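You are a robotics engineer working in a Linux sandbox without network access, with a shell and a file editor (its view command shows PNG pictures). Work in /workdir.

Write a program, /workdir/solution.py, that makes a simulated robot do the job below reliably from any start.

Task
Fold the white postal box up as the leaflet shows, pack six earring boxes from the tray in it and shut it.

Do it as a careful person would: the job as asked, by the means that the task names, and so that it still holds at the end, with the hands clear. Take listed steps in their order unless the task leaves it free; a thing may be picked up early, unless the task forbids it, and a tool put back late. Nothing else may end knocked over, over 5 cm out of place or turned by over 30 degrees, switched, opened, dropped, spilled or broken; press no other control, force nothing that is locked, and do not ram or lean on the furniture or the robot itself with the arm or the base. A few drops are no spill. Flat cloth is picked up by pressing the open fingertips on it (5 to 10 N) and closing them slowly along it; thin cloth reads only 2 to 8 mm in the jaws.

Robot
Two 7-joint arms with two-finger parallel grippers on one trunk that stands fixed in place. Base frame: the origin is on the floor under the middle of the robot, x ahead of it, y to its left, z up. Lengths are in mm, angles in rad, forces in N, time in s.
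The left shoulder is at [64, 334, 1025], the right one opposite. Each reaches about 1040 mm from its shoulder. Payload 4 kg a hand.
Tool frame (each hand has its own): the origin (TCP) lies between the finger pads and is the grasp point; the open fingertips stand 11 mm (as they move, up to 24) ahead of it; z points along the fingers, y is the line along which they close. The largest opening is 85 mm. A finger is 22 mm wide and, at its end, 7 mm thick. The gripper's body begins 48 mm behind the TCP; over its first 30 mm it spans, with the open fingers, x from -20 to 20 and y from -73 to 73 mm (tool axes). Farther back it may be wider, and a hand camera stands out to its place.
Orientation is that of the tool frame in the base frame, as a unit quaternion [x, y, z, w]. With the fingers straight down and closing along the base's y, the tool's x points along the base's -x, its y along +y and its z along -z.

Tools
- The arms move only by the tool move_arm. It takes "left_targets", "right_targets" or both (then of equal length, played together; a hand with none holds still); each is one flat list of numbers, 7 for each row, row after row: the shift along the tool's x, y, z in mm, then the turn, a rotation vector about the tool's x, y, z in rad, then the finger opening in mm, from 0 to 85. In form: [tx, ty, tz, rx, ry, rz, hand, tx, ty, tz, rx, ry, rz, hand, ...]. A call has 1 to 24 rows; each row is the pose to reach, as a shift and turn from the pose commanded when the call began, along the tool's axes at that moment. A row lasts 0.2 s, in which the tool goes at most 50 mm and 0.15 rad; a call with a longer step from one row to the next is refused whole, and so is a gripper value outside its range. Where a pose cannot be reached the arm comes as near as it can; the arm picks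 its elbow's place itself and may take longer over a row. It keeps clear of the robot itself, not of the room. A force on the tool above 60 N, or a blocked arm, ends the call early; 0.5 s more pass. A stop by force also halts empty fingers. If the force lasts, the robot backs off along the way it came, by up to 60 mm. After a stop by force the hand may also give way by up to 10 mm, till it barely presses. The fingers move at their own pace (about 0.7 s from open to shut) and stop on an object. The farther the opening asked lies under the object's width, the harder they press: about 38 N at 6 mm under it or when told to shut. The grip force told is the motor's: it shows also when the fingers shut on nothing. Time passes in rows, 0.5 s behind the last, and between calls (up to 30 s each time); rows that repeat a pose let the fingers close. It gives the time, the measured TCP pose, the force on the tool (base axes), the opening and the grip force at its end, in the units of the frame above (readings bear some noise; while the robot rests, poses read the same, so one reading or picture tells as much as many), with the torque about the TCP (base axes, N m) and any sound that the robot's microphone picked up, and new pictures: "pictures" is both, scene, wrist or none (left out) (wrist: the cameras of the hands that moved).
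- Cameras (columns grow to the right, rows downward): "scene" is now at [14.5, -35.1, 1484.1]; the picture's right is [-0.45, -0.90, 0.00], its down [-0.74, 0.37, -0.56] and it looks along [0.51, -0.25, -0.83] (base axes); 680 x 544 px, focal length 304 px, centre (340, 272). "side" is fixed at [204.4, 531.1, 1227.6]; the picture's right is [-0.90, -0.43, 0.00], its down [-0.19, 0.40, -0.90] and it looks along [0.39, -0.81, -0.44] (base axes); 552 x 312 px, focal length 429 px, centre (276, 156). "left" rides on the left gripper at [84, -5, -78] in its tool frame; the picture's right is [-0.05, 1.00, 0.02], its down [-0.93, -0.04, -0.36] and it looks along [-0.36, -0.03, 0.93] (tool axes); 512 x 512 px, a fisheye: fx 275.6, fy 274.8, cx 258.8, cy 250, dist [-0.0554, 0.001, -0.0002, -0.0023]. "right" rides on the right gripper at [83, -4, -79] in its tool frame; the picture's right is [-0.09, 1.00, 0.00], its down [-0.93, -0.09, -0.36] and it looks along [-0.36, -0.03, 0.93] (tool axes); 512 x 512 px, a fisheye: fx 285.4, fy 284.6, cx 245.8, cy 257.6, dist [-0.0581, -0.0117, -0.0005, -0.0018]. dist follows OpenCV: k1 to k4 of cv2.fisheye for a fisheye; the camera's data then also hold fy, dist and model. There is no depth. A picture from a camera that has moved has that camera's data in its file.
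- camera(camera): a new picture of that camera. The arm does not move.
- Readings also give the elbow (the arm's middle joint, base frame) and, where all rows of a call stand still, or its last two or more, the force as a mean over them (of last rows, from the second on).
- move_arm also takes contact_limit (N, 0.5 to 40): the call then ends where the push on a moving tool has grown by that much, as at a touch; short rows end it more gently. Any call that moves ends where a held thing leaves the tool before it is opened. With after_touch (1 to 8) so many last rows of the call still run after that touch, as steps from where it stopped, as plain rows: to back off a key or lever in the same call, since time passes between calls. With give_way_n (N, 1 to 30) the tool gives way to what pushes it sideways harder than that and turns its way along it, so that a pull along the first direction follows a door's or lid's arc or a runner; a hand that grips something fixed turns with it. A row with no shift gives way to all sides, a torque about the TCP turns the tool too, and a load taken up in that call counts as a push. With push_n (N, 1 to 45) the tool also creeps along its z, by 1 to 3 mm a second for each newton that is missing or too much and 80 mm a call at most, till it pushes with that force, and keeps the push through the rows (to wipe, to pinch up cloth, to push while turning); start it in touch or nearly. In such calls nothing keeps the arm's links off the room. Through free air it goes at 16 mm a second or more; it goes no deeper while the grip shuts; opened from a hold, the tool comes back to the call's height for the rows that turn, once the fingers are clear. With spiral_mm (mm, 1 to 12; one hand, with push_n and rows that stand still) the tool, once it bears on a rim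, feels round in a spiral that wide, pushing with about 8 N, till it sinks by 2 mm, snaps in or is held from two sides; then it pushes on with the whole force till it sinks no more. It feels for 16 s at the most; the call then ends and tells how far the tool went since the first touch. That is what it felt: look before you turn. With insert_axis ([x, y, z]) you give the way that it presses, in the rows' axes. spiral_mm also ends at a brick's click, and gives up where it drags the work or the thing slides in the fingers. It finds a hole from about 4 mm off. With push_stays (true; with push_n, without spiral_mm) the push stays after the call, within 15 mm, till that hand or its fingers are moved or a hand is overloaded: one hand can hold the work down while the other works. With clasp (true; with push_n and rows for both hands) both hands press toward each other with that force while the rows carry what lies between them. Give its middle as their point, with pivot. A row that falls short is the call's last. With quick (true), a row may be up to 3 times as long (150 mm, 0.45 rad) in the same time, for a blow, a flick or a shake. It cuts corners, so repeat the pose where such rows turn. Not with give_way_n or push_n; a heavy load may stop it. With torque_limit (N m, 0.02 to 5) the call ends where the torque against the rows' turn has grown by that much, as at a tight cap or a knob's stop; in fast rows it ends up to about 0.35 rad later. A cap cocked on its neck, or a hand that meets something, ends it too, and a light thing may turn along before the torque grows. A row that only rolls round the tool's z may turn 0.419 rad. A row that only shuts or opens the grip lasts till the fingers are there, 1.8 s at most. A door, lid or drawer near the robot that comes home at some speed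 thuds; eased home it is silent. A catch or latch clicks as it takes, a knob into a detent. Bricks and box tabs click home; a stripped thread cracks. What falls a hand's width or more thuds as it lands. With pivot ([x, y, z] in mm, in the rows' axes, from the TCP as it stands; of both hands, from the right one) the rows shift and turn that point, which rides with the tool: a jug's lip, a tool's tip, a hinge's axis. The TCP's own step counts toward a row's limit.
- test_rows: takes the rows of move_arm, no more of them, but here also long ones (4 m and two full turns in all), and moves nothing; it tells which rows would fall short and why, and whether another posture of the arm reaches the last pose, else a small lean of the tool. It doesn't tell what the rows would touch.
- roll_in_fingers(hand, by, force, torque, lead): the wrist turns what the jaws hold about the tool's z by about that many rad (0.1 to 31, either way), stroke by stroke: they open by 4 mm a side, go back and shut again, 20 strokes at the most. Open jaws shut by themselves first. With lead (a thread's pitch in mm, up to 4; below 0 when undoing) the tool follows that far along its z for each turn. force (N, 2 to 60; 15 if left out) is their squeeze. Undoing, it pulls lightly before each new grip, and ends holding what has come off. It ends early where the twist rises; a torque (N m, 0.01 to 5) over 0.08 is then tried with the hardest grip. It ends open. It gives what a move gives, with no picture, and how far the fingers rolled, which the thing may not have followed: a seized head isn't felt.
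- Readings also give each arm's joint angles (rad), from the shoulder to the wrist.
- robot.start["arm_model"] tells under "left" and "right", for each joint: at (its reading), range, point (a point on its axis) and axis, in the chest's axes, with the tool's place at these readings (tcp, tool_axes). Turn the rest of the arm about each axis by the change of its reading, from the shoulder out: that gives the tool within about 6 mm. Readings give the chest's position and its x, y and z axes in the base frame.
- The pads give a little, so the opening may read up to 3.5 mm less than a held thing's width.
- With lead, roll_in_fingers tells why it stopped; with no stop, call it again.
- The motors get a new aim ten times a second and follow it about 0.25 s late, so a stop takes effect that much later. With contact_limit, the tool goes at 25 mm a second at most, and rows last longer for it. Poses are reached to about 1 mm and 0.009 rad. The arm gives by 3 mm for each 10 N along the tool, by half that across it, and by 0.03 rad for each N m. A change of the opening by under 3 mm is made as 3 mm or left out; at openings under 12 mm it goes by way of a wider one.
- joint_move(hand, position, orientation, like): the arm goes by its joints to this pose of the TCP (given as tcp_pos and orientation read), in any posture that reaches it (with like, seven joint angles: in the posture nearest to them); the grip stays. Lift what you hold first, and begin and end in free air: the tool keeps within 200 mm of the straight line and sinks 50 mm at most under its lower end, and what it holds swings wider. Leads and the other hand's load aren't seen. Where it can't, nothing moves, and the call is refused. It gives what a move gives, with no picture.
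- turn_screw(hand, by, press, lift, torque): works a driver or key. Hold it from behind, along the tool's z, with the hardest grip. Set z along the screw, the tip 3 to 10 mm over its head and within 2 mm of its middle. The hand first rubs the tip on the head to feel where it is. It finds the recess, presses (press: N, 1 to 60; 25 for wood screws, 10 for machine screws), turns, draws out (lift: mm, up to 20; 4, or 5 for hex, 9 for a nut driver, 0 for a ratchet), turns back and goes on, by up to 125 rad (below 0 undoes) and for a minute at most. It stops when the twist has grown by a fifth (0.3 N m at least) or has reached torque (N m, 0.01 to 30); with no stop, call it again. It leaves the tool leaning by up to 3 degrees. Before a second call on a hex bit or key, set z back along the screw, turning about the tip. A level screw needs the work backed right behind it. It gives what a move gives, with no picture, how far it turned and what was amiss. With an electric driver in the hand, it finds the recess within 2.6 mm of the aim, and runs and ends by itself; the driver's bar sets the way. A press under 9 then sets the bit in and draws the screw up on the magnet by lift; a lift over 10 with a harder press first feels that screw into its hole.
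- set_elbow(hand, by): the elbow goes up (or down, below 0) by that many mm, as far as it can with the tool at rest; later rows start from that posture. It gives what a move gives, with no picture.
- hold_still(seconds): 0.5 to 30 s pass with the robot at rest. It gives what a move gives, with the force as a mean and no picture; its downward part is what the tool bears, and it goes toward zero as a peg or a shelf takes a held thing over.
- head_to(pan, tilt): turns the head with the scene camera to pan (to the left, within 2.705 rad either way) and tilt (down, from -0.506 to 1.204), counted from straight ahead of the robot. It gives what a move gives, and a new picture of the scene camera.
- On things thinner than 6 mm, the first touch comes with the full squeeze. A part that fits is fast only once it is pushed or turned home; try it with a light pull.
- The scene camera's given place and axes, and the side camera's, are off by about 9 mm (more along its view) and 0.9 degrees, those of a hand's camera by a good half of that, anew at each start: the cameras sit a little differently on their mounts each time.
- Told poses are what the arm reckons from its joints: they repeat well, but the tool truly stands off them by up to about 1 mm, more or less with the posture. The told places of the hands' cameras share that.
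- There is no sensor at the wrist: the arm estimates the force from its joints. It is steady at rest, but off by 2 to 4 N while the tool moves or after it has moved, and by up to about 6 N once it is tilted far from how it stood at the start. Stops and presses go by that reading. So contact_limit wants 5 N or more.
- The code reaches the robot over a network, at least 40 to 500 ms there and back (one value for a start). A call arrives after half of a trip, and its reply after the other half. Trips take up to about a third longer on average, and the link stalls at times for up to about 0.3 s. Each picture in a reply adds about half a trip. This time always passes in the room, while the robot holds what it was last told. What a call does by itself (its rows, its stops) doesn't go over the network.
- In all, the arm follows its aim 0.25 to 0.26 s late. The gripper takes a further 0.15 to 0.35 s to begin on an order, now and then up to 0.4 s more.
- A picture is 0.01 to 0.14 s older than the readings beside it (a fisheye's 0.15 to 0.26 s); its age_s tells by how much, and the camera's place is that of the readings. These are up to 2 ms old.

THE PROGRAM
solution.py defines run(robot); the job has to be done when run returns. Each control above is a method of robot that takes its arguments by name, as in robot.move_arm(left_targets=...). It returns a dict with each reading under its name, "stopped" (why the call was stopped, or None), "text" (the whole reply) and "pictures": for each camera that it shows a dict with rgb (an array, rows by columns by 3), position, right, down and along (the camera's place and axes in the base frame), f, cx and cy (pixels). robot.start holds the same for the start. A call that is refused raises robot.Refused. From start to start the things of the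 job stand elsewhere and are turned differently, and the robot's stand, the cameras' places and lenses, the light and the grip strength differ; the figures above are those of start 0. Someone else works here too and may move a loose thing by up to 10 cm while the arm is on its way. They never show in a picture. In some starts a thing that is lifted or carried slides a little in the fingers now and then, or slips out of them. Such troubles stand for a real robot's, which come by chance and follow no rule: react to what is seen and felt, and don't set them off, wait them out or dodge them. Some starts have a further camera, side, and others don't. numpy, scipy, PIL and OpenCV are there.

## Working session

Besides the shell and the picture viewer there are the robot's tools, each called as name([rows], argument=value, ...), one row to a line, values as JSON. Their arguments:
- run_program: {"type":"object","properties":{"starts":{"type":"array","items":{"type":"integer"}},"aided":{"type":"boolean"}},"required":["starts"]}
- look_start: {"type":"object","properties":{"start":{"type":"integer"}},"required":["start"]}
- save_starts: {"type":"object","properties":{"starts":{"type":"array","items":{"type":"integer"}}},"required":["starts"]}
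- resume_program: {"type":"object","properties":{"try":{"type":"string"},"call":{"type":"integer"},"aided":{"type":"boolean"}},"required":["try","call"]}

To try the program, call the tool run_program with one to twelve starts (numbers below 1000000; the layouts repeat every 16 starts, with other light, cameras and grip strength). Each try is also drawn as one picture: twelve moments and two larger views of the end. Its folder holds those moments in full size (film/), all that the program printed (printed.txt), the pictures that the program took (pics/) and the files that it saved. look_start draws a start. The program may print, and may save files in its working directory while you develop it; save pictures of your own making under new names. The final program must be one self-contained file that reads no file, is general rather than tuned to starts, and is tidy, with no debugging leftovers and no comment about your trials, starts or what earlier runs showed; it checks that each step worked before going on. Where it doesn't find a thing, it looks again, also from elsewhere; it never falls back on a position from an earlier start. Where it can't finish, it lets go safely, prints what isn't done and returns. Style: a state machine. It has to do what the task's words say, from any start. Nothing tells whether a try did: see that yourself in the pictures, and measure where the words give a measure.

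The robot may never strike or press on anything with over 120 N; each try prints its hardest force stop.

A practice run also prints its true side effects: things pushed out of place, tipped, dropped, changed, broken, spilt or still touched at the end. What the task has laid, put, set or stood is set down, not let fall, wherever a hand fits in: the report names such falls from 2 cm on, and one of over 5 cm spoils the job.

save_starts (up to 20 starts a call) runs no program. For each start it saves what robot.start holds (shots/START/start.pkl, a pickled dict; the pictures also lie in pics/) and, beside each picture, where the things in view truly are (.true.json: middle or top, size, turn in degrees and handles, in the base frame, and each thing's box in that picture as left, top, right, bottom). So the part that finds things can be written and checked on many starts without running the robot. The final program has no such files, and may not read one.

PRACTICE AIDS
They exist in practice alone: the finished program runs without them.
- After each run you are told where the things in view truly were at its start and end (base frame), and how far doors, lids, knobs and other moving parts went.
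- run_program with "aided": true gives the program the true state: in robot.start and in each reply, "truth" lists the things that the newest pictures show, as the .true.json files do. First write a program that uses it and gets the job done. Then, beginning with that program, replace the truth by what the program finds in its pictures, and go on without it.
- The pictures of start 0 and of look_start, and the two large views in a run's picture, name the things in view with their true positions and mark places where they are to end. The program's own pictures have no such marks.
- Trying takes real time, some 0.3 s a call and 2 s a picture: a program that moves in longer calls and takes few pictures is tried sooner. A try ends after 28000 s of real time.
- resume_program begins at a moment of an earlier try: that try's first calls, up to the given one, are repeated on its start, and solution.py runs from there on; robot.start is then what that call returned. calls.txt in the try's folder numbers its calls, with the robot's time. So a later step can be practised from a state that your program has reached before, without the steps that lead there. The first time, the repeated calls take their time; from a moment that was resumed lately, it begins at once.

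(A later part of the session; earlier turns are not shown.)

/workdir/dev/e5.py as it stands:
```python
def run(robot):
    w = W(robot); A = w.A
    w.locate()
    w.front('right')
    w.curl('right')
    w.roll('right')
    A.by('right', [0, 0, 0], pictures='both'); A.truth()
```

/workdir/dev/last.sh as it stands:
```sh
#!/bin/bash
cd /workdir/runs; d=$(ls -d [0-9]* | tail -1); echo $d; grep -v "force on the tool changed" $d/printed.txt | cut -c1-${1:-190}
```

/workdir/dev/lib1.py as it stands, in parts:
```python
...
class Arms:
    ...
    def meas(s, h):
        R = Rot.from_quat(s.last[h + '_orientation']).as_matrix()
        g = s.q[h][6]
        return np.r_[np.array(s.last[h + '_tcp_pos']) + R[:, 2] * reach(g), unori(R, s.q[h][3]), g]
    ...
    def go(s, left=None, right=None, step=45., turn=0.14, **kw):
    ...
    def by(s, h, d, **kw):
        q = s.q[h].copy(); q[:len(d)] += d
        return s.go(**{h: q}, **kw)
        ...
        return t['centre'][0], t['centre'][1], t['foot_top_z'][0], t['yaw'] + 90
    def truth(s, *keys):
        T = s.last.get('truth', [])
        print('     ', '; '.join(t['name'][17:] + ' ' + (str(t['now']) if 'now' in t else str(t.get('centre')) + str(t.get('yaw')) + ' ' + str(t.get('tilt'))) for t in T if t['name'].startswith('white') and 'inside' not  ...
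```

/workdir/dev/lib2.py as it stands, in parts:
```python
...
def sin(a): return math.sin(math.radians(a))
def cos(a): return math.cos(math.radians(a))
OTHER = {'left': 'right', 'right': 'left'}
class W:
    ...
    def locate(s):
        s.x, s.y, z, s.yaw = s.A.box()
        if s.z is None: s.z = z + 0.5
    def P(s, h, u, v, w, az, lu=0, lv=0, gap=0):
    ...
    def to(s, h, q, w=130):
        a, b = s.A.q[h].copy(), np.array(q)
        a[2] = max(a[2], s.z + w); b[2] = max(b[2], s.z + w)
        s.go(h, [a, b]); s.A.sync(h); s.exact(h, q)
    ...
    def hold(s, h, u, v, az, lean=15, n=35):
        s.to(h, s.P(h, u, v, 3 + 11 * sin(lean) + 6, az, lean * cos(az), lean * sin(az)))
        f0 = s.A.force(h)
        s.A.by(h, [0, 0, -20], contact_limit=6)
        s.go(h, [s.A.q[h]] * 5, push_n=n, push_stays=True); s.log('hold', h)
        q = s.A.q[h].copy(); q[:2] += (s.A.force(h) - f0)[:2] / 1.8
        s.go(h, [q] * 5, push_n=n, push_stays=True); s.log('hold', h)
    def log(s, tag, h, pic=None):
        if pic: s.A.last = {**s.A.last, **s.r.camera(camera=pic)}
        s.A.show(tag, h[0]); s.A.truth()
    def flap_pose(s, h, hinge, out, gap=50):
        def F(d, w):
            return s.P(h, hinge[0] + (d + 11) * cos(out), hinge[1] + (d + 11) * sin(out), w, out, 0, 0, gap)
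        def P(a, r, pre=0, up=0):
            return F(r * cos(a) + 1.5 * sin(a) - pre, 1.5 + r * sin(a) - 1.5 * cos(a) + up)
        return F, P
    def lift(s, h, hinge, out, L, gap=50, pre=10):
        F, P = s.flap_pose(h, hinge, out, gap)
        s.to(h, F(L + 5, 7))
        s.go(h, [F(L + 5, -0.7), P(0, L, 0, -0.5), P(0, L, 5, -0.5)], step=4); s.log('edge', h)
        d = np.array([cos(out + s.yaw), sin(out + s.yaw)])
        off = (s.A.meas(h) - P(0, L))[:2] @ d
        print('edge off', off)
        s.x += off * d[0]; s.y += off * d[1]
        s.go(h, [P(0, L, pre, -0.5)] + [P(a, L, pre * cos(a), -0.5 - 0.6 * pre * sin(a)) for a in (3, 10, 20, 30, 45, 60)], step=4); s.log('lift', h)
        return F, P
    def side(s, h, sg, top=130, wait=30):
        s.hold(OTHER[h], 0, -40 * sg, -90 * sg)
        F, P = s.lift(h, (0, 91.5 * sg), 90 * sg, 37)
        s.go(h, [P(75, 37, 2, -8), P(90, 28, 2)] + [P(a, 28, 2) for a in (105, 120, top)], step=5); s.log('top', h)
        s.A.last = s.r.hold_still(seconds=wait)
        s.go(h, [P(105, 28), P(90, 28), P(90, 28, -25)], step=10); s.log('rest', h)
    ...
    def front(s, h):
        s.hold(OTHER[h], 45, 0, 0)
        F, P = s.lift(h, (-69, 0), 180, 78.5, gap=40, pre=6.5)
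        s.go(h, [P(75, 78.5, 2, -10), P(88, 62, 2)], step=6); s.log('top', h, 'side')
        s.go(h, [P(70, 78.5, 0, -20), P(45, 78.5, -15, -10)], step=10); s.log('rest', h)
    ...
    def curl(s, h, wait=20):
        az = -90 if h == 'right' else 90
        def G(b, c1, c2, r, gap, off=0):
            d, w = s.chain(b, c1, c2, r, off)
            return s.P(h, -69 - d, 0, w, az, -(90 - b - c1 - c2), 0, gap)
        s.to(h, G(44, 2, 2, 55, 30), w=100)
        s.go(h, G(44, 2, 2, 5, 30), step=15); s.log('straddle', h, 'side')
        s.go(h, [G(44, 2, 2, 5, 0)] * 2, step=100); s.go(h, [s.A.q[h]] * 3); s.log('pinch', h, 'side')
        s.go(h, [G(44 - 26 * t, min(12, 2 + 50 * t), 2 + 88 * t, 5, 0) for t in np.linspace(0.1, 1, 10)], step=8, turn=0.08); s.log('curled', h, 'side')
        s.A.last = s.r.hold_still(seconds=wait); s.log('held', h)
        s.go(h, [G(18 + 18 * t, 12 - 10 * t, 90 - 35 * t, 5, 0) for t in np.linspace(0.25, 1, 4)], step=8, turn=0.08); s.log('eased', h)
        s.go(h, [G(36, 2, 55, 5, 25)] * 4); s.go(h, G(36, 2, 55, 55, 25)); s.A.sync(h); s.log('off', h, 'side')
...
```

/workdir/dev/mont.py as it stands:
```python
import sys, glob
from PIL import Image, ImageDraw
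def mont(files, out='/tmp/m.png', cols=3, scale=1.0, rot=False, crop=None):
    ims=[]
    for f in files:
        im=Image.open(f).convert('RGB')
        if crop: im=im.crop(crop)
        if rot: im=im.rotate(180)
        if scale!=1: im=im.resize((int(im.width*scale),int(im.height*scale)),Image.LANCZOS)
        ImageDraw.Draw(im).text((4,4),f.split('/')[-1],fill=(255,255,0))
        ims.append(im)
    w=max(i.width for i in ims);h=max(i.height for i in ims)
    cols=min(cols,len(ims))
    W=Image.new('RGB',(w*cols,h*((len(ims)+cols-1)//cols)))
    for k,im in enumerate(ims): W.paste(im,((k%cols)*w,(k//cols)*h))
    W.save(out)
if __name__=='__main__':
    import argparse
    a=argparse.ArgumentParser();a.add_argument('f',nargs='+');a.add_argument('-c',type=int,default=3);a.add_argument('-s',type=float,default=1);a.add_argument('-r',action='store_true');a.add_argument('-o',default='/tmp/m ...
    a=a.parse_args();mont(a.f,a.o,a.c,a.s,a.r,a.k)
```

resume_program(try="015_start1", call=75, aided=true)

```text
start 1: the program ran to its end; ended at 403 s after 133 calls; force stops 0; side effects: post box is still touched; picture: runs/019_start1/film.png
truly, at the start (base frame, mm): white postal box middle [412.0, -138.0, 739.0], turned -90.0 degrees; earring box middle [409.0, -324.0, 749.0], turned -1.0 degrees; white postal box inside top [414.0, -138.0, 740.0], turned -90.0 degrees; earring box middle [477.0, -338.0, 749.0], turned 33.0 degrees; earring box middle [410.0, -404.0, 749.0], turned 84.0 degrees; earring box middle [473.0, -401.0, 749.0], turned -71.0 degrees; earring box middle [570.0, -402.0, 749.0], turned -66.0 degrees; earring box middle [556.0, -318.0, 749.0], turned 87.0 degrees; white postal box left side middle [412.0, -28.0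, 739.0], turned to 0.0 degrees (shut 90.0, open 0.0); white postal box left front ear middle [323.0, -29.0, 739.0], turned to 0.0 degrees (shut 90.0, open 0.0); white postal box left back ear middle [499.0, -28.0, 739.0], turned to 0.0 degrees (shut 90.0, open 0.0); white postal box front wall middle [325.0, -139.0, 739.0], turned to -0.0 degrees (shut 90.0, open 0.0); white postal box wall top middle [303.0, -139.0, 739.0], turned to -0.0 degrees (shut 90.0, open 0.0); white postal box inner wall middle [281.0, -139.0, 739.0], turned to 0.0 degrees (shut 90.0, open 0.0); white postal box back wall middle [500.0, -138.0, 739.0], turned to -0.0 degrees (shut 90.0, open 0.0); white postal box left lid wing middle [585.0, -37.0, 739.0], turned to 0.0 degrees (shut 90.0, open 0.0)
truly, at the end (base frame, mm): white postal box middle [421.0, -100.0, 739.0], turned -1.0 degrees; earring box middle [409.0, -324.0, 749.0], turned -1.0 degrees; white postal box inside top [421.0, -98.0, 740.0], turned -1.0 degrees; earring box middle [477.0, -338.0, 749.0], turned 33.0 degrees; earring box middle [410.0, -404.0, 749.0], turned 84.0 degrees; earring box middle [473.0, -401.0, 749.0], turned -71.0 degrees; earring box middle [570.0, -402.0, 749.0], turned -66.0 degrees; earring box middle [556.0, -318.0, 749.0], turned 87.0 degrees; white postal box inner wall middle [418.0, -231.0, 739.0], turned to 0.1 degrees (shut 90.0, open 0.0); white postal box wall top middle [419.0, -210.0, 739.0], turned to -0.2 degrees (shut 90.0, open 0.0); white postal box back wall middle [423.0, -12.0, 739.0], turned to 0.0 degrees (shut 90.0, open 0.0); white postal box front wall middle [419.0, -188.0, 739.0], turned to 0.0 degrees (shut 90.0, open 0.0); white postal box right front ear middle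 [495.0, -172.0, 763.0], turned to 77.9 degrees (shut 90.0, open 0.0); white postal box left front ear middle [346.0, -169.0, 761.0], turned to 78.9 degrees (shut 90.0, open 0.0); white postal box left back ear middle [328.0, -11.0, 757.0], turned to 0.0 degrees (shut 90.0, open 0.0); white postal box right back ear middle [520.0, -15.0, 756.0], turned to 0.1 degrees (shut 90.0, open 0.0)
truly, parts that move: white postal box left side turns from 90 (shut) to 0 (open) degrees: 0 at the start, 0 to 131.8 on the way, 78.3 at the end; white postal box left front ear turns from 90 (shut) to 0 (open) degrees: 0 at the start, 0 to 155.2 on the way, 78.9 at the end; white postal box left back ear turns from 90 (shut) to 0 (open) degrees: 0 at the start, 0 to 0 on the way, 0 at the end; white postal box front wall turns from 90 (shut) to 0 (open) degrees: -0 at the start, -0 to 5.6 on the way, 0 at the end; white postal box wall top turns from 90 (shut) to 0 (open) degrees: -0 at the start, -0.2 to 5.4 on the way, -0.2 at the end; white postal box inner wall turns from 90 (shut) to 0 (open) degrees: 0 at the start, -0.1 to 5 on the way, 0.1 at the end; white postal box back wall turns from 90 (shut) to 0 (open) degrees: -0 at the start, -0.1 to -0 on the way, 0 at the end; white postal box left lid wing turns from 90 (shut) to 0 (open) degrees: 0 at the start, 0 to 0 on the way, 0 at the end
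7.6 12.4 33.3] g=0.0
       [421.0, -100.0, 739.0]0.0 0; left side 78.4; right side 72.5; left front ear 79.0
[5] hold t=214.9 | l [420.3 -54.3 742.3] e=[0. 0. 0.] f=[-1.   4.3 34.9] g=0.0
       [421.0, -100.0, 739.0]0.0 0; left side 78.4; right side 72.5; left front ear 79.0
[9] table t=221.2 | r [ 420.  -262.8  737.1] e=[0. 0. 0.] f=[-0.2  0.1  0.5] g=40.0
40 0 -2 4 4 | z 0.1 edge 79.2 f [ 0.3 -8.3  5.4] [0.0, 0.0, 0.0] -> [5.6, 3.0, 2.3] tip 11.3
40 0 -2 7 4 | z 0.1 edge 79.5 f [  0.9 -13.9   8. ] [0.0, -0.1, 0.1] -> [5.2, 3.9, 3.2] tip 11.9
40 0 -2 10 4 | z 0.0 edge 78.4 f [  0.5 -17.    6.8] [0.0, -0.1, 0.0] -> [4.3, 4.9, 4.1] tip 12.0
40 0 0 4 4 | z 0.4 edge 79.4 f [ 0.8 -8.8  1.2] [0.0, -0.0, 0.0] -> [5.3, 3.4, 2.6] tip 11.3
40 0 0 7 4 | z 0.5 edge 79.4 f [  0.2 -13.2   1.8] [0.0, -0.1, 0.1] -> [5.3, 3.9, 3.2] tip 12.1
40 0 0 10 4 | z 0.6 edge 79.2 f [  0.9 -18.    1.4] [0.0, -0.0, 0.0] -> [3.4, 5.4, 4.8] tip 11.5
40 0 0.7 4 4 | z 1.1 edge 79.1 f [ 0.7 -7.1  3.2] [0.0, -0.1, 0.0] -> [4.9, 2.9, 2.3] tip 10.3
40 0 0.7 7 4 | z 0.7 edge 79.0 f [  0.6 -14.1   2.4] [0.0, -0.1, 0.1] -> [4.5, 3.9, 3.3] tip 11.0
40 0 0.7 10 4 | z 0.5 edge 79.4 f [  1.  -17.3   1.9] [0.0, -0.1, 0.0] -> [3.9, 4.7, 4.0] tip 11.2
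40 0 1.4 4 4 | z 1.6 edge 79.4 f [ 2.3 -9.1  1.2] [0.0, -0.1, 0.0] -> [0.9, 0.2, 0.1] tip 1.4
40 0 1.4 7 4 | z 1.9 edge 79.1 f [  1.2 -12.9   1.4] [-0.0, 0.0, -0.1] -> [0.8, 1.0, 1.1] tip 2.5
40 0 1.4 10 4 | z 1.4 edge 79.2 f [  1.6 -20.3   0.1] [-0.0, -0.0, 0.1] -> [2.5, 5.4, 5.0] tip 10.4
40 0 0.5 7 1 | z 0.3 edge 79.1 f [  2.1 -12.8   1.7] [0.0, -0.0, 0.0] -> [4.8, 3.3, 2.7] tip 10.6
40 0 0.5 7 12 | z 0.4 edge 79.1 f [  0.9 -12.3   2.2] [0.0, -0.1, 0.1] -> [4.7, 3.8, 3.1] tip 11.1
0 0 -1 7 4 | z -0.3 edge 78.9 f [  1.2 -13.7   5.2] [0.0, -0.0, 0.0] -> [5.1, 3.9, 3.1] tip 11.7
0 0 0.8 7 4 | z 1.1 edge 79.0 f [ -0.1 -12.5   1.5] [0.0, -0.1, 0.1] -> [4.4, 3.6, 3.0] tip 10.5
40 -4 -1 7 4 | z 0.8 edge 79.5 f [  0.  -12.    7.1] [0.0, -0.0, 0.0] -> [4.7, 3.5, 2.8] tip 10.7
40 -4 0.8 7 4 | z 1.3 edge 79.4 f [  0.7 -12.8   3.6] [0.0, -0.1, 0.1] -> [4.3, 3.5, 2.9] tip 10.2
40 3 -1 7 4 | z 0.5 edge 79.1 f [  1.1 -13.3   4.2] [0.0, -0.2, 0.1] -> [4.6, 4.0, 3.3] tip 11.2
40 3 0.8 7 4 | z 1.3 edge 78.9 f [  0.4 -14.3   1.7] [0.0, -0.1, -0.0] -> [4.1, 4.3, 3.8] tip 11.1
0 -4 -1 7 4 | z 0.8 edge 79.2 f [  2.5 -12.6   4.6] [0.0, -0.1, -0.0] -> [5.1, 3.7, 3.0] tip 11.5
0 -4 0.8 7 4 | z 1.6 edge 79.3 f [  1.5 -14.1   2.7] [0.0, -0.1, 0.1] -> [4.4, 3.4, 2.8] tip 10.2
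```

```bash
cd /workdir/dev; ./last.sh 230 | head -8
```

```text
019_start1
[4] hold t=213.2 | l [420.2 -54.1 742.2] e=[0. 0. 0.] f=[-7.6 12.4 33.3] g=0.0
       [421.0, -100.0, 739.0]0.0 0; left side 78.4; right side 72.5; left front ear 79.0
[5] hold t=214.9 | l [420.3 -54.3 742.3] e=[0. 0. 0.] f=[-1.   4.3 34.9] g=0.0
       [421.0, -100.0, 739.0]0.0 0; left side 78.4; right side 72.5; left front ear 79.0
[9] table t=221.2 | r [ 420.  -262.8  737.1] e=[0. 0. 0.] f=[-0.2  0.1  0.5] g=40.0
40 0 -2 4 4 | z 0.1 edge 79.2 f [ 0.3 -8.3  5.4] [0.0, 0.0, 0.0] -> [5.6, 3.0, 2.3] tip 11.3
40 0 -2 7 4 | z 0.1 edge 79.5 f [  0.9 -13.9   8. ] [0.0, -0.1, 0.1] -> [5.2, 3.9, 3.2] tip 11.9
```

```bash
cd /workdir/dev; python - <<'E'
s=open('lib2.py').read()
a=s.index("    def lift("); b=s.index("    def side(")
s=s[:a]+'''    def lift(s, h, hinge, out, L, gap=50, pre=10, upto=(30, 45, 60)):
        F, P = s.flap_pose(h, hinge, out, gap)
        d = np.array([cos(out + s.yaw), sin(out + s.yaw)])
        def arc(a): return P(a, L, pre * cos(a), -0.6 * pre * sin(a))
        for k in range(3):
            s.to(h, F(L + 6, 7), w=130 if k == 0 else 20)
            s.go(h, [F(L + 5, -2), F(L - 5, -2)], step=4); s.log('edge', h)
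            off = (s.A.meas(h) - P(0, L))[:2] @ d
            s.x += off * d[0]; s.y += off * d[1]
            a = math.degrees(math.asin(12 / L))
            s.go(h, [F(L - pre, -2), arc(a / 2), arc(a)], step=4)
            e = (s.A.meas(h) - s.A.q[h])[:2] @ d
            print('edge off', off, 'bite', e)
            if e > pre / 2: break
        s.go(h, [arc(a) for a in upto], step=5); s.log('lift', h)
        return F, P
'''+s[b:]
s=s.replace("s.hold(OTHER[h], 45, 0, 0)","s.hold(OTHER[h], 50, 0, 0, 20)").replace("180, 78.5, gap=40, pre=6.5)","180, 79.2, gap=40, pre=6.5, upto=(20, 30, 45, 60))")
s=s.replace("G(44 - 26 * t,","G(44 - 30 * t,").replace("G(18 + 18 * t,","G(14 + 22 * t,")
s=s.replace("if s.z is None: s.z = z + 0.5","if s.z is None: s.z = z + 0.1")
open('lib2.py','w').write(s)
E
cat lib1.py lib2.py e5.py > ../solution.py
```

```text
(no output)
```

resume_program(try="015_start1", call=75, aided=true)

```text
start 1: the program ran to its end; ended at 311 s after 61 calls; force stops 0; side effects: post box is still touched; picture: runs/020_start1/film.png
truly, at the start (base frame, mm): white postal box middle [412.0, -138.0, 739.0], turned -90.0 degrees; earring box middle [409.0, -324.0, 749.0], turned -1.0 degrees; white postal box inside top [414.0, -138.0, 740.0], turned -90.0 degrees; earring box middle [477.0, -338.0, 749.0], turned 33.0 degrees; earring box middle [410.0, -404.0, 749.0], turned 84.0 degrees; earring box middle [473.0, -401.0, 749.0], turned -71.0 degrees; earring box middle [570.0, -402.0, 749.0], turned -66.0 degrees; earring box middle [556.0, -318.0, 749.0], turned 87.0 degrees; white postal box left side middle [412.0, -28.0, 739.0], turned to 0.0 degrees (shut 90.0, open 0.0); white postal box left front ear middle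 [323.0, -29.0, 739.0], turned to 0.0 degrees (shut 90.0, open 0.0); white postal box left back ear middle [499.0, -28.0, 739.0], turned to 0.0 degrees (shut 90.0, open 0.0); white postal box front wall middle [325.0, -139.0, 739.0], turned to -0.0 degrees (shut 90.0, open 0.0); white postal box wall top middle [303.0, -139.0, 739.0], turned to -0.0 degrees (shut 90.0, open 0.0); white postal box inner wall middle [281.0, -139.0, 739.0], turned to 0.0 degrees (shut 90.0, open 0.0); white postal box back wall middle [500.0, -138.0, 739.0], turned to -0.0 degrees (shut 90.0, open 0.0); white postal box left lid wing middle [585.0, -37.0, 739.0], turned to 0.0 degrees (shut 90.0, open 0.0)
truly, at the end (base frame, mm): white postal box middle [422.0, -101.0, 739.0], turned 0.0 degrees; earring box middle [409.0, -324.0, 749.0], turned -1.0 degrees; white postal box inside top [422.0, -99.0, 740.0], turned 0.0 degrees; earring box middle [477.0, -338.0, 749.0], turned 33.0 degrees; earring box middle [410.0, -404.0, 749.0], turned 84.0 degrees; earring box middle [473.0, -401.0, 749.0], turned -71.0 degrees; earring box middle [570.0, -402.0, 749.0], turned -66.0 degrees; earring box middle [556.0, -318.0, 749.0], turned 87.0 degrees; white postal box back wall middle [422.0, -13.0, 739.0], turned to 0.1 degrees (shut 90.0, open 0.0); white postal box inner wall middle [421.0, -183.0, 787.0], turned to 71.8 degrees (shut 90.0, open 0.0); white postal box wall top middle [421.0, -194.0, 771.0], turned to 12.2 degrees (shut 90.0, open 0.0); white postal box front wall middle [421.0, -182.0, 753.0], turned to 52.2 degrees (shut 90.0, open 0.0); white postal box left back ear middle [327.0, -14.0, 757.0], turned to 0.0 degrees (shut 90.0, open 0.0); white postal box right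 back ear middle [517.0, -15.0, 757.0], turned to 0.1 degrees (shut 90.0, open 0.0); white postal box left side middle [326.0, -101.0, 757.0], turned to 78.4 degrees (shut 90.0, open 0.0); white postal box right side middle [517.0, -102.0, 757.0], turned to 78.4 degrees (shut 90.0, open 0.0)
truly, parts that move: white postal box left side turns from 90 (shut) to 0 (open) degrees: 0 at the start, 0 to 78.4 on the way, 78.4 at the end; white postal box left front ear turns from 90 (shut) to 0 (open) degrees: 0 at the start, 0 to 95.6 on the way, 89.5 at the end; white postal box left back ear turns from 90 (shut) to 0 (open) degrees: 0 at the start, 0 to 0 on the way, 0 at the end; white postal box front wall turns from 90 (shut) to 0 (open) degrees: -0 at the start, -0 to 91.9 on the way, 52.2 at the end; white postal box wall top turns from 90 (shut) to 0 (open) degrees: -0 at the start, -0 to 29.4 on the way, 12.2 at the end; white postal box inner wall turns from 90 (shut) to 0 (open) degrees: 0 at the start, -0.2 to 123.6 on the way, 71.8 at the end; white postal box back wall turns from 90 (shut) to 0 (open) degrees: -0 at the start, -0 to 0.1 on the way, 0.1 at the end; white postal box left lid wing turns from 90 (shut) to 0 (open) degrees: 0 at the start, 0 to 0 on the way, 0 at the end
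 left side 76.0; left front ear 79.0
[26] pre t=280.2 | r [ 420.5 -236.8  780.1] e=[0.5 0.3 0.1] f=[1.  1.1 1.1] g=34.4
       [421.0, -101.0, 739.0]0.0 0; inner wall 47.6; wall top 6.6; front wall 38.1; left side 76.0; right side 72.5
[28] roll t=284.5 | r [ 420.7 -190.1  787.7] e=[ 0.7 -0.   0.5] f=[ 1.5 -0.5  1.6] g=34.4
       [421.0, -101.0, 739.0]0.0 0; inner wall 58.1; wall top 8.8; front wall 65.0; left front ear 81.0; right front ear 79.9
[30] roll t=287.8 | r [ 420.4 -168.7  781.2] e=[ 0.4 -0.3  1. ] f=[ 0.3 -2.7  2.1] g=34.4
       [421.0, -101.0, 739.0]0.0 0; wall top 11.1; inner wall 65.6; front wall 83.7; left front ear 87.4; right front ear 87.2
[32] roll t=290.6 | r [ 420.5 -160.5  774.4] e=[ 0.5 -0.4  1.7] f=[ 0.8 -1.2  5.4] g=34.4
       [421.0, -101.0, 739.0]0.0 0; wall top 13.3; inner wall 72.7; front wall 91.9; left front ear 95.5; right front ear 94.6
[34] roll t=293.6 | r [ 420.8 -158.8  771. ] e=[0.8 0.1 8.9] f=[-3.4 -2.2 21.3] g=27.5
       [421.0, -101.0, 739.0]0.0 0; wall top 14.2; inner wall 90.8; front wall 91.8; left front ear 95.0; right front ear 93.7
[36] roll t=296.5 | r [ 420.7 -159.1  769.6] e=[ 0.7  2.4 12.7] f=[-4.8 -0.3 28.1] g=23.6
       [422.0, -101.0, 739.0]0.0 0; wall top 13.2; inner wall 103.2; front wall 91.0; left front ear 91.8; right front ear 91.8
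[38] roll t=299.6 | r [ 420.8 -161.4  767.4] e=[ 0.8  2.7 13.7] f=[-5.3 -1.5 28.8] g=21.2
       [422.0, -101.0, 739.0]0.0 0; wall top 15.8; inner wall 112.9; front wall 89.5; left front ear 89.4; right front ear 89.4
[40] roll t=302.5 | r [ 421.1 -162.4  764.6] e=[ 1.1  3.8 13. ] f=[-4.   1.3 27.2] g=18.7
       [422.0, -101.0, 739.0]0.0 0; wall top 22.1; inner wall 118.1; front wall 89.6; left front ear 89.4; right front ear 89.4
[41] shut t=304.6 | r [ 420.9 -163.5  762.7] e=[ 0.9  2.7 11.1] f=[-3.3  0.3 22.5] g=17.3
       [422.0, -101.0, 739.0]0.0 0; wall top 29.4; inner wall 119.7; front wall 89.6; left front ear 89.4; right front ear 89.4
[42] open t=307.6 | r [ 420.8 -165.   753. ] e=[0.8 1.2 1.4] f=[1.6 2.3 3.7] g=30.4
       [422.0, -101.0, 739.0]0.0 0; wall top 25.2; inner wall 123.6; front wall 90.0; left front ear 89.5; right front ear 89.5
[43] up t=309.1 | r [ 420.1 -167.2  826.8] e=[0. 0. 0.] f=[ 0.6 -0.1  1.1] g=30.1
       [422.0, -101.0, 739.0]0.0 0; inner wall 71.8; wall top 12.2; front wall 52.2; left side 78.4; right side 78.4
       [422.0, -101.0, 739.0]0.0 0; inner wall 71.8; wall top 12.2; front wall 52.2; left side 78.4; right side 78.4
```

```bash
cd /workdir/dev; ./last.sh 230 | sed -n '5,28p'; python mont.py -c 4 -s 1.5 -k 180 90 440 290 ../runs/020_start1/pics/1*_side.png
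```

```text
       [421.0, -100.0, 739.0]0.0 0; left side 78.4; right side 72.5; left front ear 79.0
[10] edge t=222.9 | r [ 420.2 -259.1  736.9] e=[ 0.2 -5.9  1.8] f=[  0.1 -11.8   6.2] g=40.0
       [421.0, -100.0, 739.0]0.0 0; left side 78.4; right side 72.5
edge off 0.9280991784216326 bite 6.040146513890306
[12] lift t=228.2 | r [ 420.1 -220.1  804.2] e=[ 0.1 -2.5  1.1] f=[ 0.4 -5.2  5.4] g=40.0
       [421.0, -100.0, 739.0]0.0 0; inner wall 11.6; wall top 13.3; front wall 47.6; left front ear 79.0; right front ear 77.9
[13] top t=230.3 | r [ 419.6 -182.4  800.5] e=[-0.4 -0.8 -0.1] f=[ 1.5 -2.1  3.3] g=40.0
       [421.0, -100.0, 739.0]0.0 0; inner wall 5.7; wall top 11.7; front wall 83.6; left front ear 87.5; right front ear 87.2
[14] rest t=233.0 | r [ 419.7 -251.5  783.2] e=[-0.3 -0.   0.1] f=[0.  1.7 1.8] g=40.0
       [421.0, -100.0, 739.0]0.0 0; inner wall 1.4; wall top 5.7; front wall 40.7; left side 76.0; right side 72.5
[18] straddle t=240.2 | r [ 420.1 -203.4  772.3] e=[ 0.1 -0.3 -0.1] f=[ 1.5 -0.2  1.5] g=30.4
       [421.0, -100.0, 739.0]0.0 0; inner wall 1.4; wall top 5.7; front wall 40.7; left front ear 79.0; right front ear 78.2
[20] pinch t=243.7 | r [ 420.1 -203.4  772.3] e=[ 0.1 -0.3 -0. ] f=[ 1.6 -1.2  1.8] g=2.9
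       [421.0, -100.0, 739.0]0.0 0; wall top 4.4; front wall 44.1; left front ear 79.0; right front ear 78.2
[21] curled t=249.2 | r [ 420.6 -208.7  758.2] e=[ 0.6 -0.6  3.5] f=[-0.3 -2.7  7.6] g=3.2
       [421.0, -101.0, 739.0]0.0 0; inner wall 80.1; wall top 17.1; front wall 18.5; left front ear 79.0; right front ear 78.2
[21] held t=270.3 | r [ 420.7 -209.   757.8] e=[ 0.7 -1.   3.1] f=[-0.1 -2.9  7. ] g=3.2
       [421.0, -101.0, 739.0]0.0 0; inner wall 82.2; wall top 15.3; front wall 18.2; left front ear 79.0; right front ear 78.2
[22] eased t=272.6 | r [ 420.5 -204.   770. ] e=[ 0.5 -0.6  1. ] f=[ 1.2 -3.2  3.6] g=2.9
       [421.0, -101.0, 739.0]0.0 0; inner wall 48.7; wall top 7.4; front wall 37.2; left front ear 79.0; right front ear 78.2
[24] off t=276.3 | r [ 420.4 -200.1  819.7] e=[0. 0. 0.] f=[ 0.2 -0.1 -0.4] g=24.8
       [421.0, -101.0, 739.0]0.0 0; inner wall 47.6; wall top 6.6; front wall 38.1; left side 76.0; left front ear 79.0
[26] pre t=280.2 | r [ 420.5 -236.8  780.1] e=[0.5 0.3 0.1] f=[1.  1.1 1.1] g=34.4
       [421.0, -101.0, 739.0]0.0 0; inner wall 47.6; wall top 6.6; front wall 38.1; left side 76.0; right side 72.5
```

View /tmp/m.png

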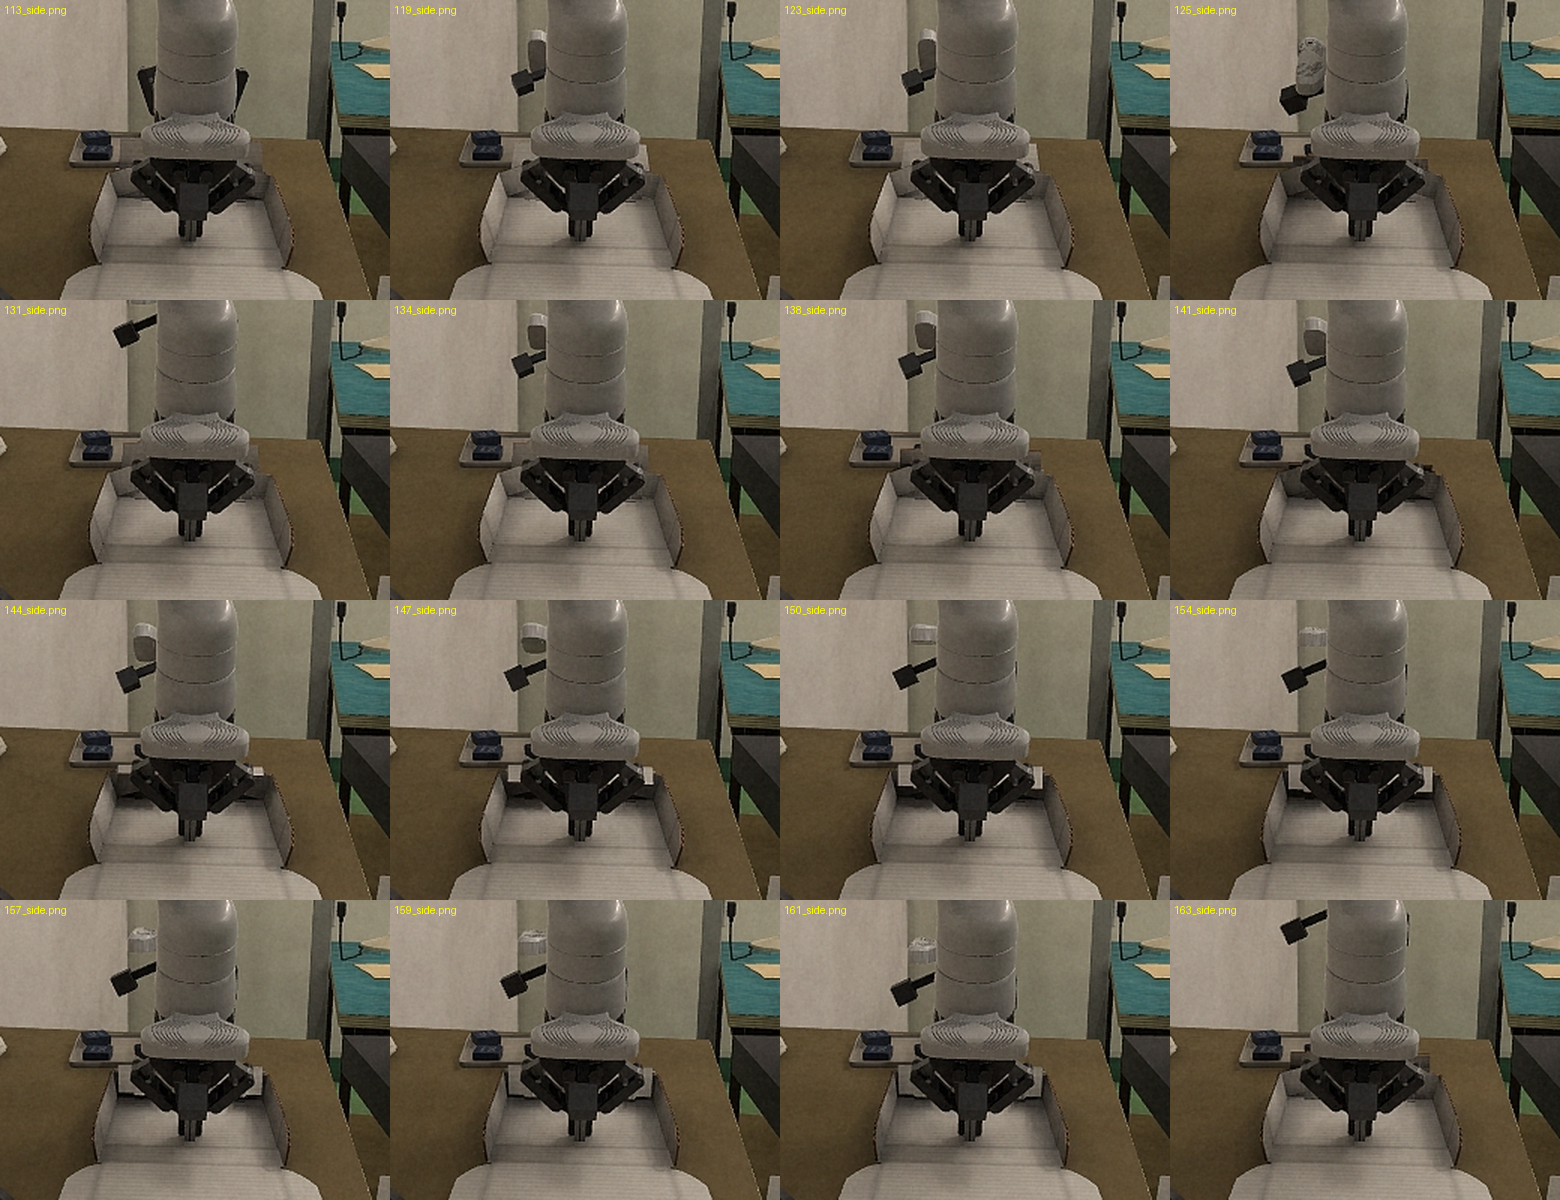

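```bash
cd /workdir; tail -45 runs/020_start1/calls.txt | tr '\n' ';'
```

```text
92 237.7 s move_arm;93 238.7 s move_arm;94 240.2 s move_arm;95 240.4 s camera;96 242.3 s move_arm;97 243.7 s move_arm;98 243.9 s camera;99 249.2 s move_arm;100 249.4 s camera;101 270.3 s hold_still;102 272.6 s move_arm;103 275.0 s move_arm;104 276.3 s move_arm;105 276.5 s camera;106 279.1 s move_arm;107 280.2 s move_arm;108 280.4 s camera;109 283.4 s move_arm;110 284.5 s move_arm;111 284.8 s camera;112 286.6 s move_arm;113 287.8 s move_arm;114 288.0 s camera;115 289.4 s move_arm;116 290.6 s move_arm;117 290.8 s camera;118 292.5 s move_arm;119 293.6 s move_arm;120 293.9 s camera;121 295.3 s move_arm;122 296.5 s move_arm;123 296.7 s camera;124 298.4 s move_arm;125 299.6 s move_arm;126 299.8 s camera;127 301.4 s move_arm;128 302.5 s move_arm;129 302.8 s camera;130 304.6 s move_arm;131 304.9 s camera;132 307.6 s move_arm;133 307.8 s camera;134 309.1 s move_arm;135 309.3 s camera;136 310.3 s move_arm;
```

```bash
cd /workdir/dev; python - <<'E'
s=open('lib1.py').read()
a=s.index("    def truth(s")
s=s[:a]+'''    def angles(s):
        return {t['name'][17:]: t['now'] for t in s.last.get('truth', []) if 'now' in t and t['name'].startswith('white')}
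    def truth(s, *keys):
        T = [t for t in s.last.get('truth', []) if t['name'] == 'white postal box']
        print('      ', *[f"{t['centre']} {t['yaw'] + 90} {t['tilt']}" for t in T], ' '.join(''.join(w[0] for w in k.split()) + f'={v}' for k, v in sorted(s.angles().items()) if abs(v) > 0.3), s.last.get('sound') or '')
'''
open('lib1.py','w').write(s)
E
cat > e6.py <<'E'
def run(robot):
    w = W(robot); A = w.A
    w.locate()
    print(robot.start.keys())
    for c in ('left', 'right', 'scene', 'side'):
        w.log(c, 'right', c); print([t['name'][-12:] for t in A.last['truth']])
    for k in range(12):
        A.by('right', [0, 0, -2.5]); w.log('dn', 'right', 'right')
        A.last = {**A.last, **robot.camera(camera='scene')}; A.truth()
E
cat lib1.py lib2.py e6.py > ../solution.py
```

```text
(no output)
```

resume_program(try="020_start1", call=113, aided=true)

```text
start 1: the program ran to its end; ended at 309 s after 40 calls; force stops 0; side effects: post box is still touched; post box inner is still touched; picture: runs/021_start1/film.png
truly, at the start (base frame, mm): white postal box middle [412.0, -138.0, 739.0], turned -90.0 degrees; earring box middle [409.0, -324.0, 749.0], turned -1.0 degrees; white postal box inside top [414.0, -138.0, 740.0], turned -90.0 degrees; earring box middle [477.0, -338.0, 749.0], turned 33.0 degrees; earring box middle [410.0, -404.0, 749.0], turned 84.0 degrees; earring box middle [473.0, -401.0, 749.0], turned -71.0 degrees; earring box middle [570.0, -402.0, 749.0], turned -66.0 degrees; earring box middle [556.0, -318.0, 749.0], turned 87.0 degrees; white postal box left side middle [412.0, -28.0, 739.0], turned to 0.0 degrees (shut 90.0, open 0.0); white postal box left front ear middle [323.0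, -29.0, 739.0], turned to 0.0 degrees (shut 90.0, open 0.0); white postal box left back ear middle [499.0, -28.0, 739.0], turned to 0.0 degrees (shut 90.0, open 0.0); white postal box front wall middle [325.0, -139.0, 739.0], turned to -0.0 degrees (shut 90.0, open 0.0); white postal box wall top middle [303.0, -139.0, 739.0], turned to -0.0 degrees (shut 90.0, open 0.0); white postal box inner wall middle [281.0, -139.0, 739.0], turned to 0.0 degrees (shut 90.0, open 0.0); white postal box back wall middle [500.0, -138.0, 739.0], turned to -0.0 degrees (shut 90.0, open 0.0); white postal box left lid wing middle [585.0, -37.0, 739.0], turned to 0.0 degrees (shut 90.0, open 0.0)
truly, at the end (base frame, mm): white postal box middle [422.0, -101.0, 739.0], turned 0.0 degrees; earring box middle [409.0, -324.0, 749.0], turned -1.0 degrees; white postal box inside top [422.0, -99.0, 740.0], turned 0.0 degrees; earring box middle [477.0, -338.0, 749.0], turned 33.0 degrees; earring box middle [410.0, -404.0, 749.0], turned 84.0 degrees; earring box middle [473.0, -401.0, 749.0], turned -71.0 degrees; earring box middle [570.0, -402.0, 749.0], turned -66.0 degrees; earring box middle [556.0, -318.0, 749.0], turned 87.0 degrees; white postal box wall top middle [421.0, -170.0, 779.0], turned to 20.9 degrees (shut 90.0, open 0.0); white postal box front wall middle [421.0, -171.0, 757.0], turned to 89.2 degrees (shut 90.0, open 0.0); white postal box inner wall middle [421.0, -155.0, 770.0], turned to 113.0 degrees (shut 90.0, open 0.0); white postal box back wall middle [422.0, -13.0, 739.0], turned to 0.0 degrees (shut 90.0, open 0.0); white postal box left front ear middle [349.0, -167.0, 760.0], turned to 89.3 degrees (shut 90.0, open 0.0); white postal box right front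 ear middle [493.0, -167.0, 760.0], turned to 89.3 degrees (shut 90.0, open 0.0); white postal box left back ear middle [328.0, -14.0, 757.0], turned to 0.0 degrees (shut 90.0, open 0.0); white postal box right back ear middle [516.0, -15.0, 757.0], turned to 0.1 degrees (shut 90.0, open 0.0)
truly, parts that move: white postal box left side turns from 90 (shut) to 0 (open) degrees: 0 at the start, 0 to 78.4 on the way, 76 at the end; white postal box left front ear turns from 90 (shut) to 0 (open) degrees: 0 at the start, 0 to 89.3 on the way, 89.3 at the end; white postal box left back ear turns from 90 (shut) to 0 (open) degrees: 0 at the start, 0 to 0 on the way, 0 at the end; white postal box front wall turns from 90 (shut) to 0 (open) degrees: -0 at the start, -0 to 89.3 on the way, 89.2 at the end; white postal box wall top turns from 90 (shut) to 0 (open) degrees: -0 at the start, -0 to 20.9 on the way, 20.9 at the end; white postal box inner wall turns from 90 (shut) to 0 (open) degrees: 0 at the start, -0.2 to 113 on the way, 113 at the end; white postal box back wall turns from 90 (shut) to 0 (open) degrees: -0 at the start, -0 to -0 on the way, 0 at the end; white postal box left lid wing turns from 90 (shut) to 0 (open) degrees: 0 at the start, 0 to 0 on the way, 0 at the end
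 fw=82.9 iw=75.1 lfe=87.2 rfe=86.9 wt=12.8 
[3] dn t=293.4 | r [ 420.4 -167.4  774.7] e=[-0.1  1.2  0.6] f=[ 0.2 -1.   4.9] g=34.7
       [421.0, -101.0, 739.0] 90.0 0 fw=82.8 iw=79.6 lfe=87.2 rfe=86.9 wt=13.8 
       [421.0, -101.0, 739.0] 90.0 0 fw=82.8 iw=79.6 lfe=87.2 rfe=86.9 wt=13.8 
[4] dn t=295.1 | r [ 420.5 -168.   772.6] e=[0.  0.6 1. ] f=[ 1.2 -0.7  5.4] g=34.7
       [421.0, -101.0, 739.0] 90.0 0 fw=81.7 iw=85.3 lfe=86.8 rfe=86.4 wt=14.7 
       [421.0, -101.0, 739.0] 90.0 0 fw=81.7 iw=85.3 lfe=86.8 rfe=86.4 wt=14.7 
[5] dn t=296.7 | r [ 420.4 -166.9  771.4] e=[-0.1  1.7  2.4] f=[ 0.5 -0.7  9.5] g=35.6
       [421.0, -101.0, 739.0] 90.0 0 fw=83.4 iw=85.8 lfe=87.3 rfe=88.8 wt=14.6 
       [421.0, -101.0, 739.0] 90.0 0 fw=83.4 iw=86.0 lfe=87.3 rfe=88.8 wt=14.6 
[6] dn t=298.4 | r [ 420.6 -166.6  770.7] e=[0.1 2.  4.1] f=[-0.5  0.3 12.1] g=36.0
       [421.0, -101.0, 739.0] 90.0 0 fw=84.3 iw=87.4 lfe=87.6 rfe=89.8 wt=14.6 
       [421.0, -101.0, 739.0] 90.0 0 fw=84.3 iw=87.9 lfe=87.6 rfe=89.7 wt=14.6 
[7] dn t=300.0 | r [ 420.5 -166.5  768.8] e=[0.  2.1 4.8] f=[ 0.4  1.2 14.4] g=36.4
       [421.0, -101.0, 739.0] 90.0 0 fw=84.6 iw=90.4 lfe=87.8 rfe=89.6 wt=14.5 
       [421.0, -101.0, 739.0] 90.0 0 fw=84.6 iw=91.1 lfe=87.8 rfe=89.4 wt=14.5 
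[8] dn t=301.6 | r [ 420.8 -166.3  767.4] e=[0.3 2.3 5.8] f=[ 0.2  1.4 16.6] g=36.7
       [421.0, -101.0, 739.0] 90.0 0 fw=85.4 iw=94.5 lfe=88.2 rfe=89.5 wt=13.5 
       [421.0, -101.0, 739.0] 90.0 0 fw=85.5 iw=95.2 lfe=88.1 rfe=89.4 wt=13.5 
[9] dn t=303.2 | r [ 420.6 -165.8  765.4] e=[0.1 2.8 6.3] f=[-0.3  1.3 18.1] g=36.7
       [421.0, -101.0, 739.0] 90.0 0 fw=87.0 iw=99.8 lfe=88.8 rfe=90.0 wt=12.6 
       [421.0, -101.0, 739.0] 90.0 0 fw=87.2 iw=101.3 lfe=88.7 rfe=89.7 wt=12.6 
[10] dn t=304.9 | r [ 420.9 -165.8  760.7] e=[0.4 2.8 4.2] f=[ 1.4  3.6 12.4] g=36.4
       [421.0, -101.0, 739.0] 90.0 0 fw=89.3 iw=109.9 lfe=89.2 rfe=89.3 wt=14.3 
       [421.0, -101.0, 739.0] 90.0 0 fw=89.2 iw=109.9 lfe=89.3 rfe=89.3 wt=15.0 
[11] dn t=306.6 | r [ 420.6 -166.   759. ] e=[0.1 2.6 5. ] f=[ 0.7  1.6 15.1] g=36.4
       [422.0, -101.0, 739.0] 90.0 0 fw=89.2 iw=110.6 lfe=89.3 rfe=89.3 wt=17.7 
       [422.0, -101.0, 739.0] 90.0 0 fw=89.2 iw=110.8 lfe=89.3 rfe=89.3 wt=18.3 
[12] dn t=308.3 | r [ 420.6 -165.6  756.5] e=[0.1 3.  4.9] f=[ 0.7  2.8 15.4] g=36.7
       [422.0, -101.0, 739.0] 90.0 0 fw=89.2 iw=112.5 lfe=89.3 rfe=89.3 wt=20.0 
       [422.0, -101.0, 739.0] 90.0 0 fw=89.2 iw=112.8 lfe=89.3 rfe=89.3 wt=20.6
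```

```bash
cd /workdir/dev; ./last.sh 330 | head -24; python mont.py -r -c 4 -s 1 -k 60 100 450 440 ../runs/021_start1/pics/1*_right.png
```

```text
021_start1
dict_keys(['stopped', 'text', 'time', 'left_tcp_pos', 'left_orientation', 'left_ft_force', 'left_mean force', 'left_still pressing with', 'left_ft_torque', 'left_finger_gap', 'left_grip_force', 'left_joint angles', 'left_elbow', 'right_tcp_pos', 'right_orientation', 'right_ft_force', 'right_mean force', 'right_ft_torque', 'right
[0] left t=287.8 | r [ 420.5 -168.6  781.6] e=[0. 0. 0.] f=[ 0.3 -2.7  2.1] g=34.4
       [421.0, -101.0, 739.0] 90.0 0 fw=83.7 iw=65.6 lfe=87.4 rfe=87.2 wt=11.1 
['e postal box', 'earring box', 'l box inside', 'earring box', 'earring box', 'earring box', 'earring box', 'earring box', 'box wall top', 'x inner wall', 'ox back wall', 'x front wall', 'ft front ear', 'ht front ear', 'eft back ear', 'ght back ear']
[0] right t=287.8 | r [ 420.5 -168.6  781.6] e=[0. 0. 0.] f=[ 0.3 -2.7  2.1] g=34.4
       [421.0, -101.0, 739.0] 90.0 0 fw=83.7 iw=65.6 lfe=87.4 rfe=87.2 wt=11.1 
['e postal box', 'earring box', 'l box inside', 'earring box', 'earring box', 'earring box', 'earring box', 'earring box', 'box wall top', 'x inner wall', 'ox back wall', 'x front wall', 'ft front ear', 'ht front ear', 'eft back ear', 'ght back ear']
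[0] scene t=287.8 | r [ 420.5 -168.6  781.6] e=[0. 0. 0.] f=[ 0.3 -2.7  2.1] g=34.4
       [421.0, -101.0, 739.0] 90.0 0 fw=83.7 iw=65.6 lfe=87.4 rfe=87.2 wt=11.1 
['e postal box', 'earring box', 'l box inside', 'earring box', 'earring box', 'earring box', 'earring box', 'earring box', 'box wall top', 'x inner wall', 'ox back wall', 'x front wall', 'ft front ear', 'ht front ear', 'eft back ear', 'ght back ear']
[0] side t=287.8 | r [ 420.5 -168.6  781.6] e=[0. 0. 0.] f=[ 0.3 -2.7  2.1] g=34.4
       [421.0, -101.0, 739.0] 90.0 0 fw=83.7 iw=65.6 lfe=87.4 rfe=87.2 wt=11.1 
['e postal box', 'earring box', 'l box inside', 'earring box', 'earring box', 'earring box', 'earring box', 'earring box', 'box wall top', 'x inner wall', 'ox back wall', 'x front wall', 'ft front ear', 'ht front ear', 'eft back ear', 'ght back ear']
[1] dn t=290.1 | r [ 420.6 -168.6  779.4] e=[0.1 0.  0.3] f=[ 1.  -1.5  3.3] g=34.4
       [421.0, -101.0, 739.0] 90.0 0 fw=83.3 iw=69.7 lfe=87.3 rfe=87.0 wt=11.6 
       [421.0, -101.0, 739.0] 90.0 0 fw=83.3 iw=69.8 lfe=87.3 rfe=87.0 wt=11.6 
[2] dn t=291.8 | r [ 420.4 -168.1  777.1] e=[-0.1  0.5  0.5] f=[ 0.6 -0.9  4. ] g=34.7
       [421.0, -101.0, 739.0] 90.0 0 fw=82.9 iw=75.1 lfe=87.2 rfe=86.9 wt=12.8 
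       [421.0, -101.0, 739.0] 90.0 0 fw=82.9 iw=75.1 lfe=87.2 rfe=86.9 wt=12.8 
[3] dn t=293.4 | r [ 420.4 -167.4  774.7] e=[-0.1  1.2  0.6] f=[ 0.2 -1.   4.9] g=34.7
       [421.0, -101.0, 739.0] 90.0 0 fw=82.8 iw=79.6 lfe=87.2 rfe=86.9 wt=13.8 
       [421.0, -101.0, 739.0] 90.0 0 fw=82.8 iw=79.6 lfe=87.2 rfe=86.9 wt=13.8 
[4] dn t=295.1 | r [ 420.5 -168.   772.6] e=[0.  0.6 1. ] f=[ 1.2 -0.7  5.4] g=34.7
```

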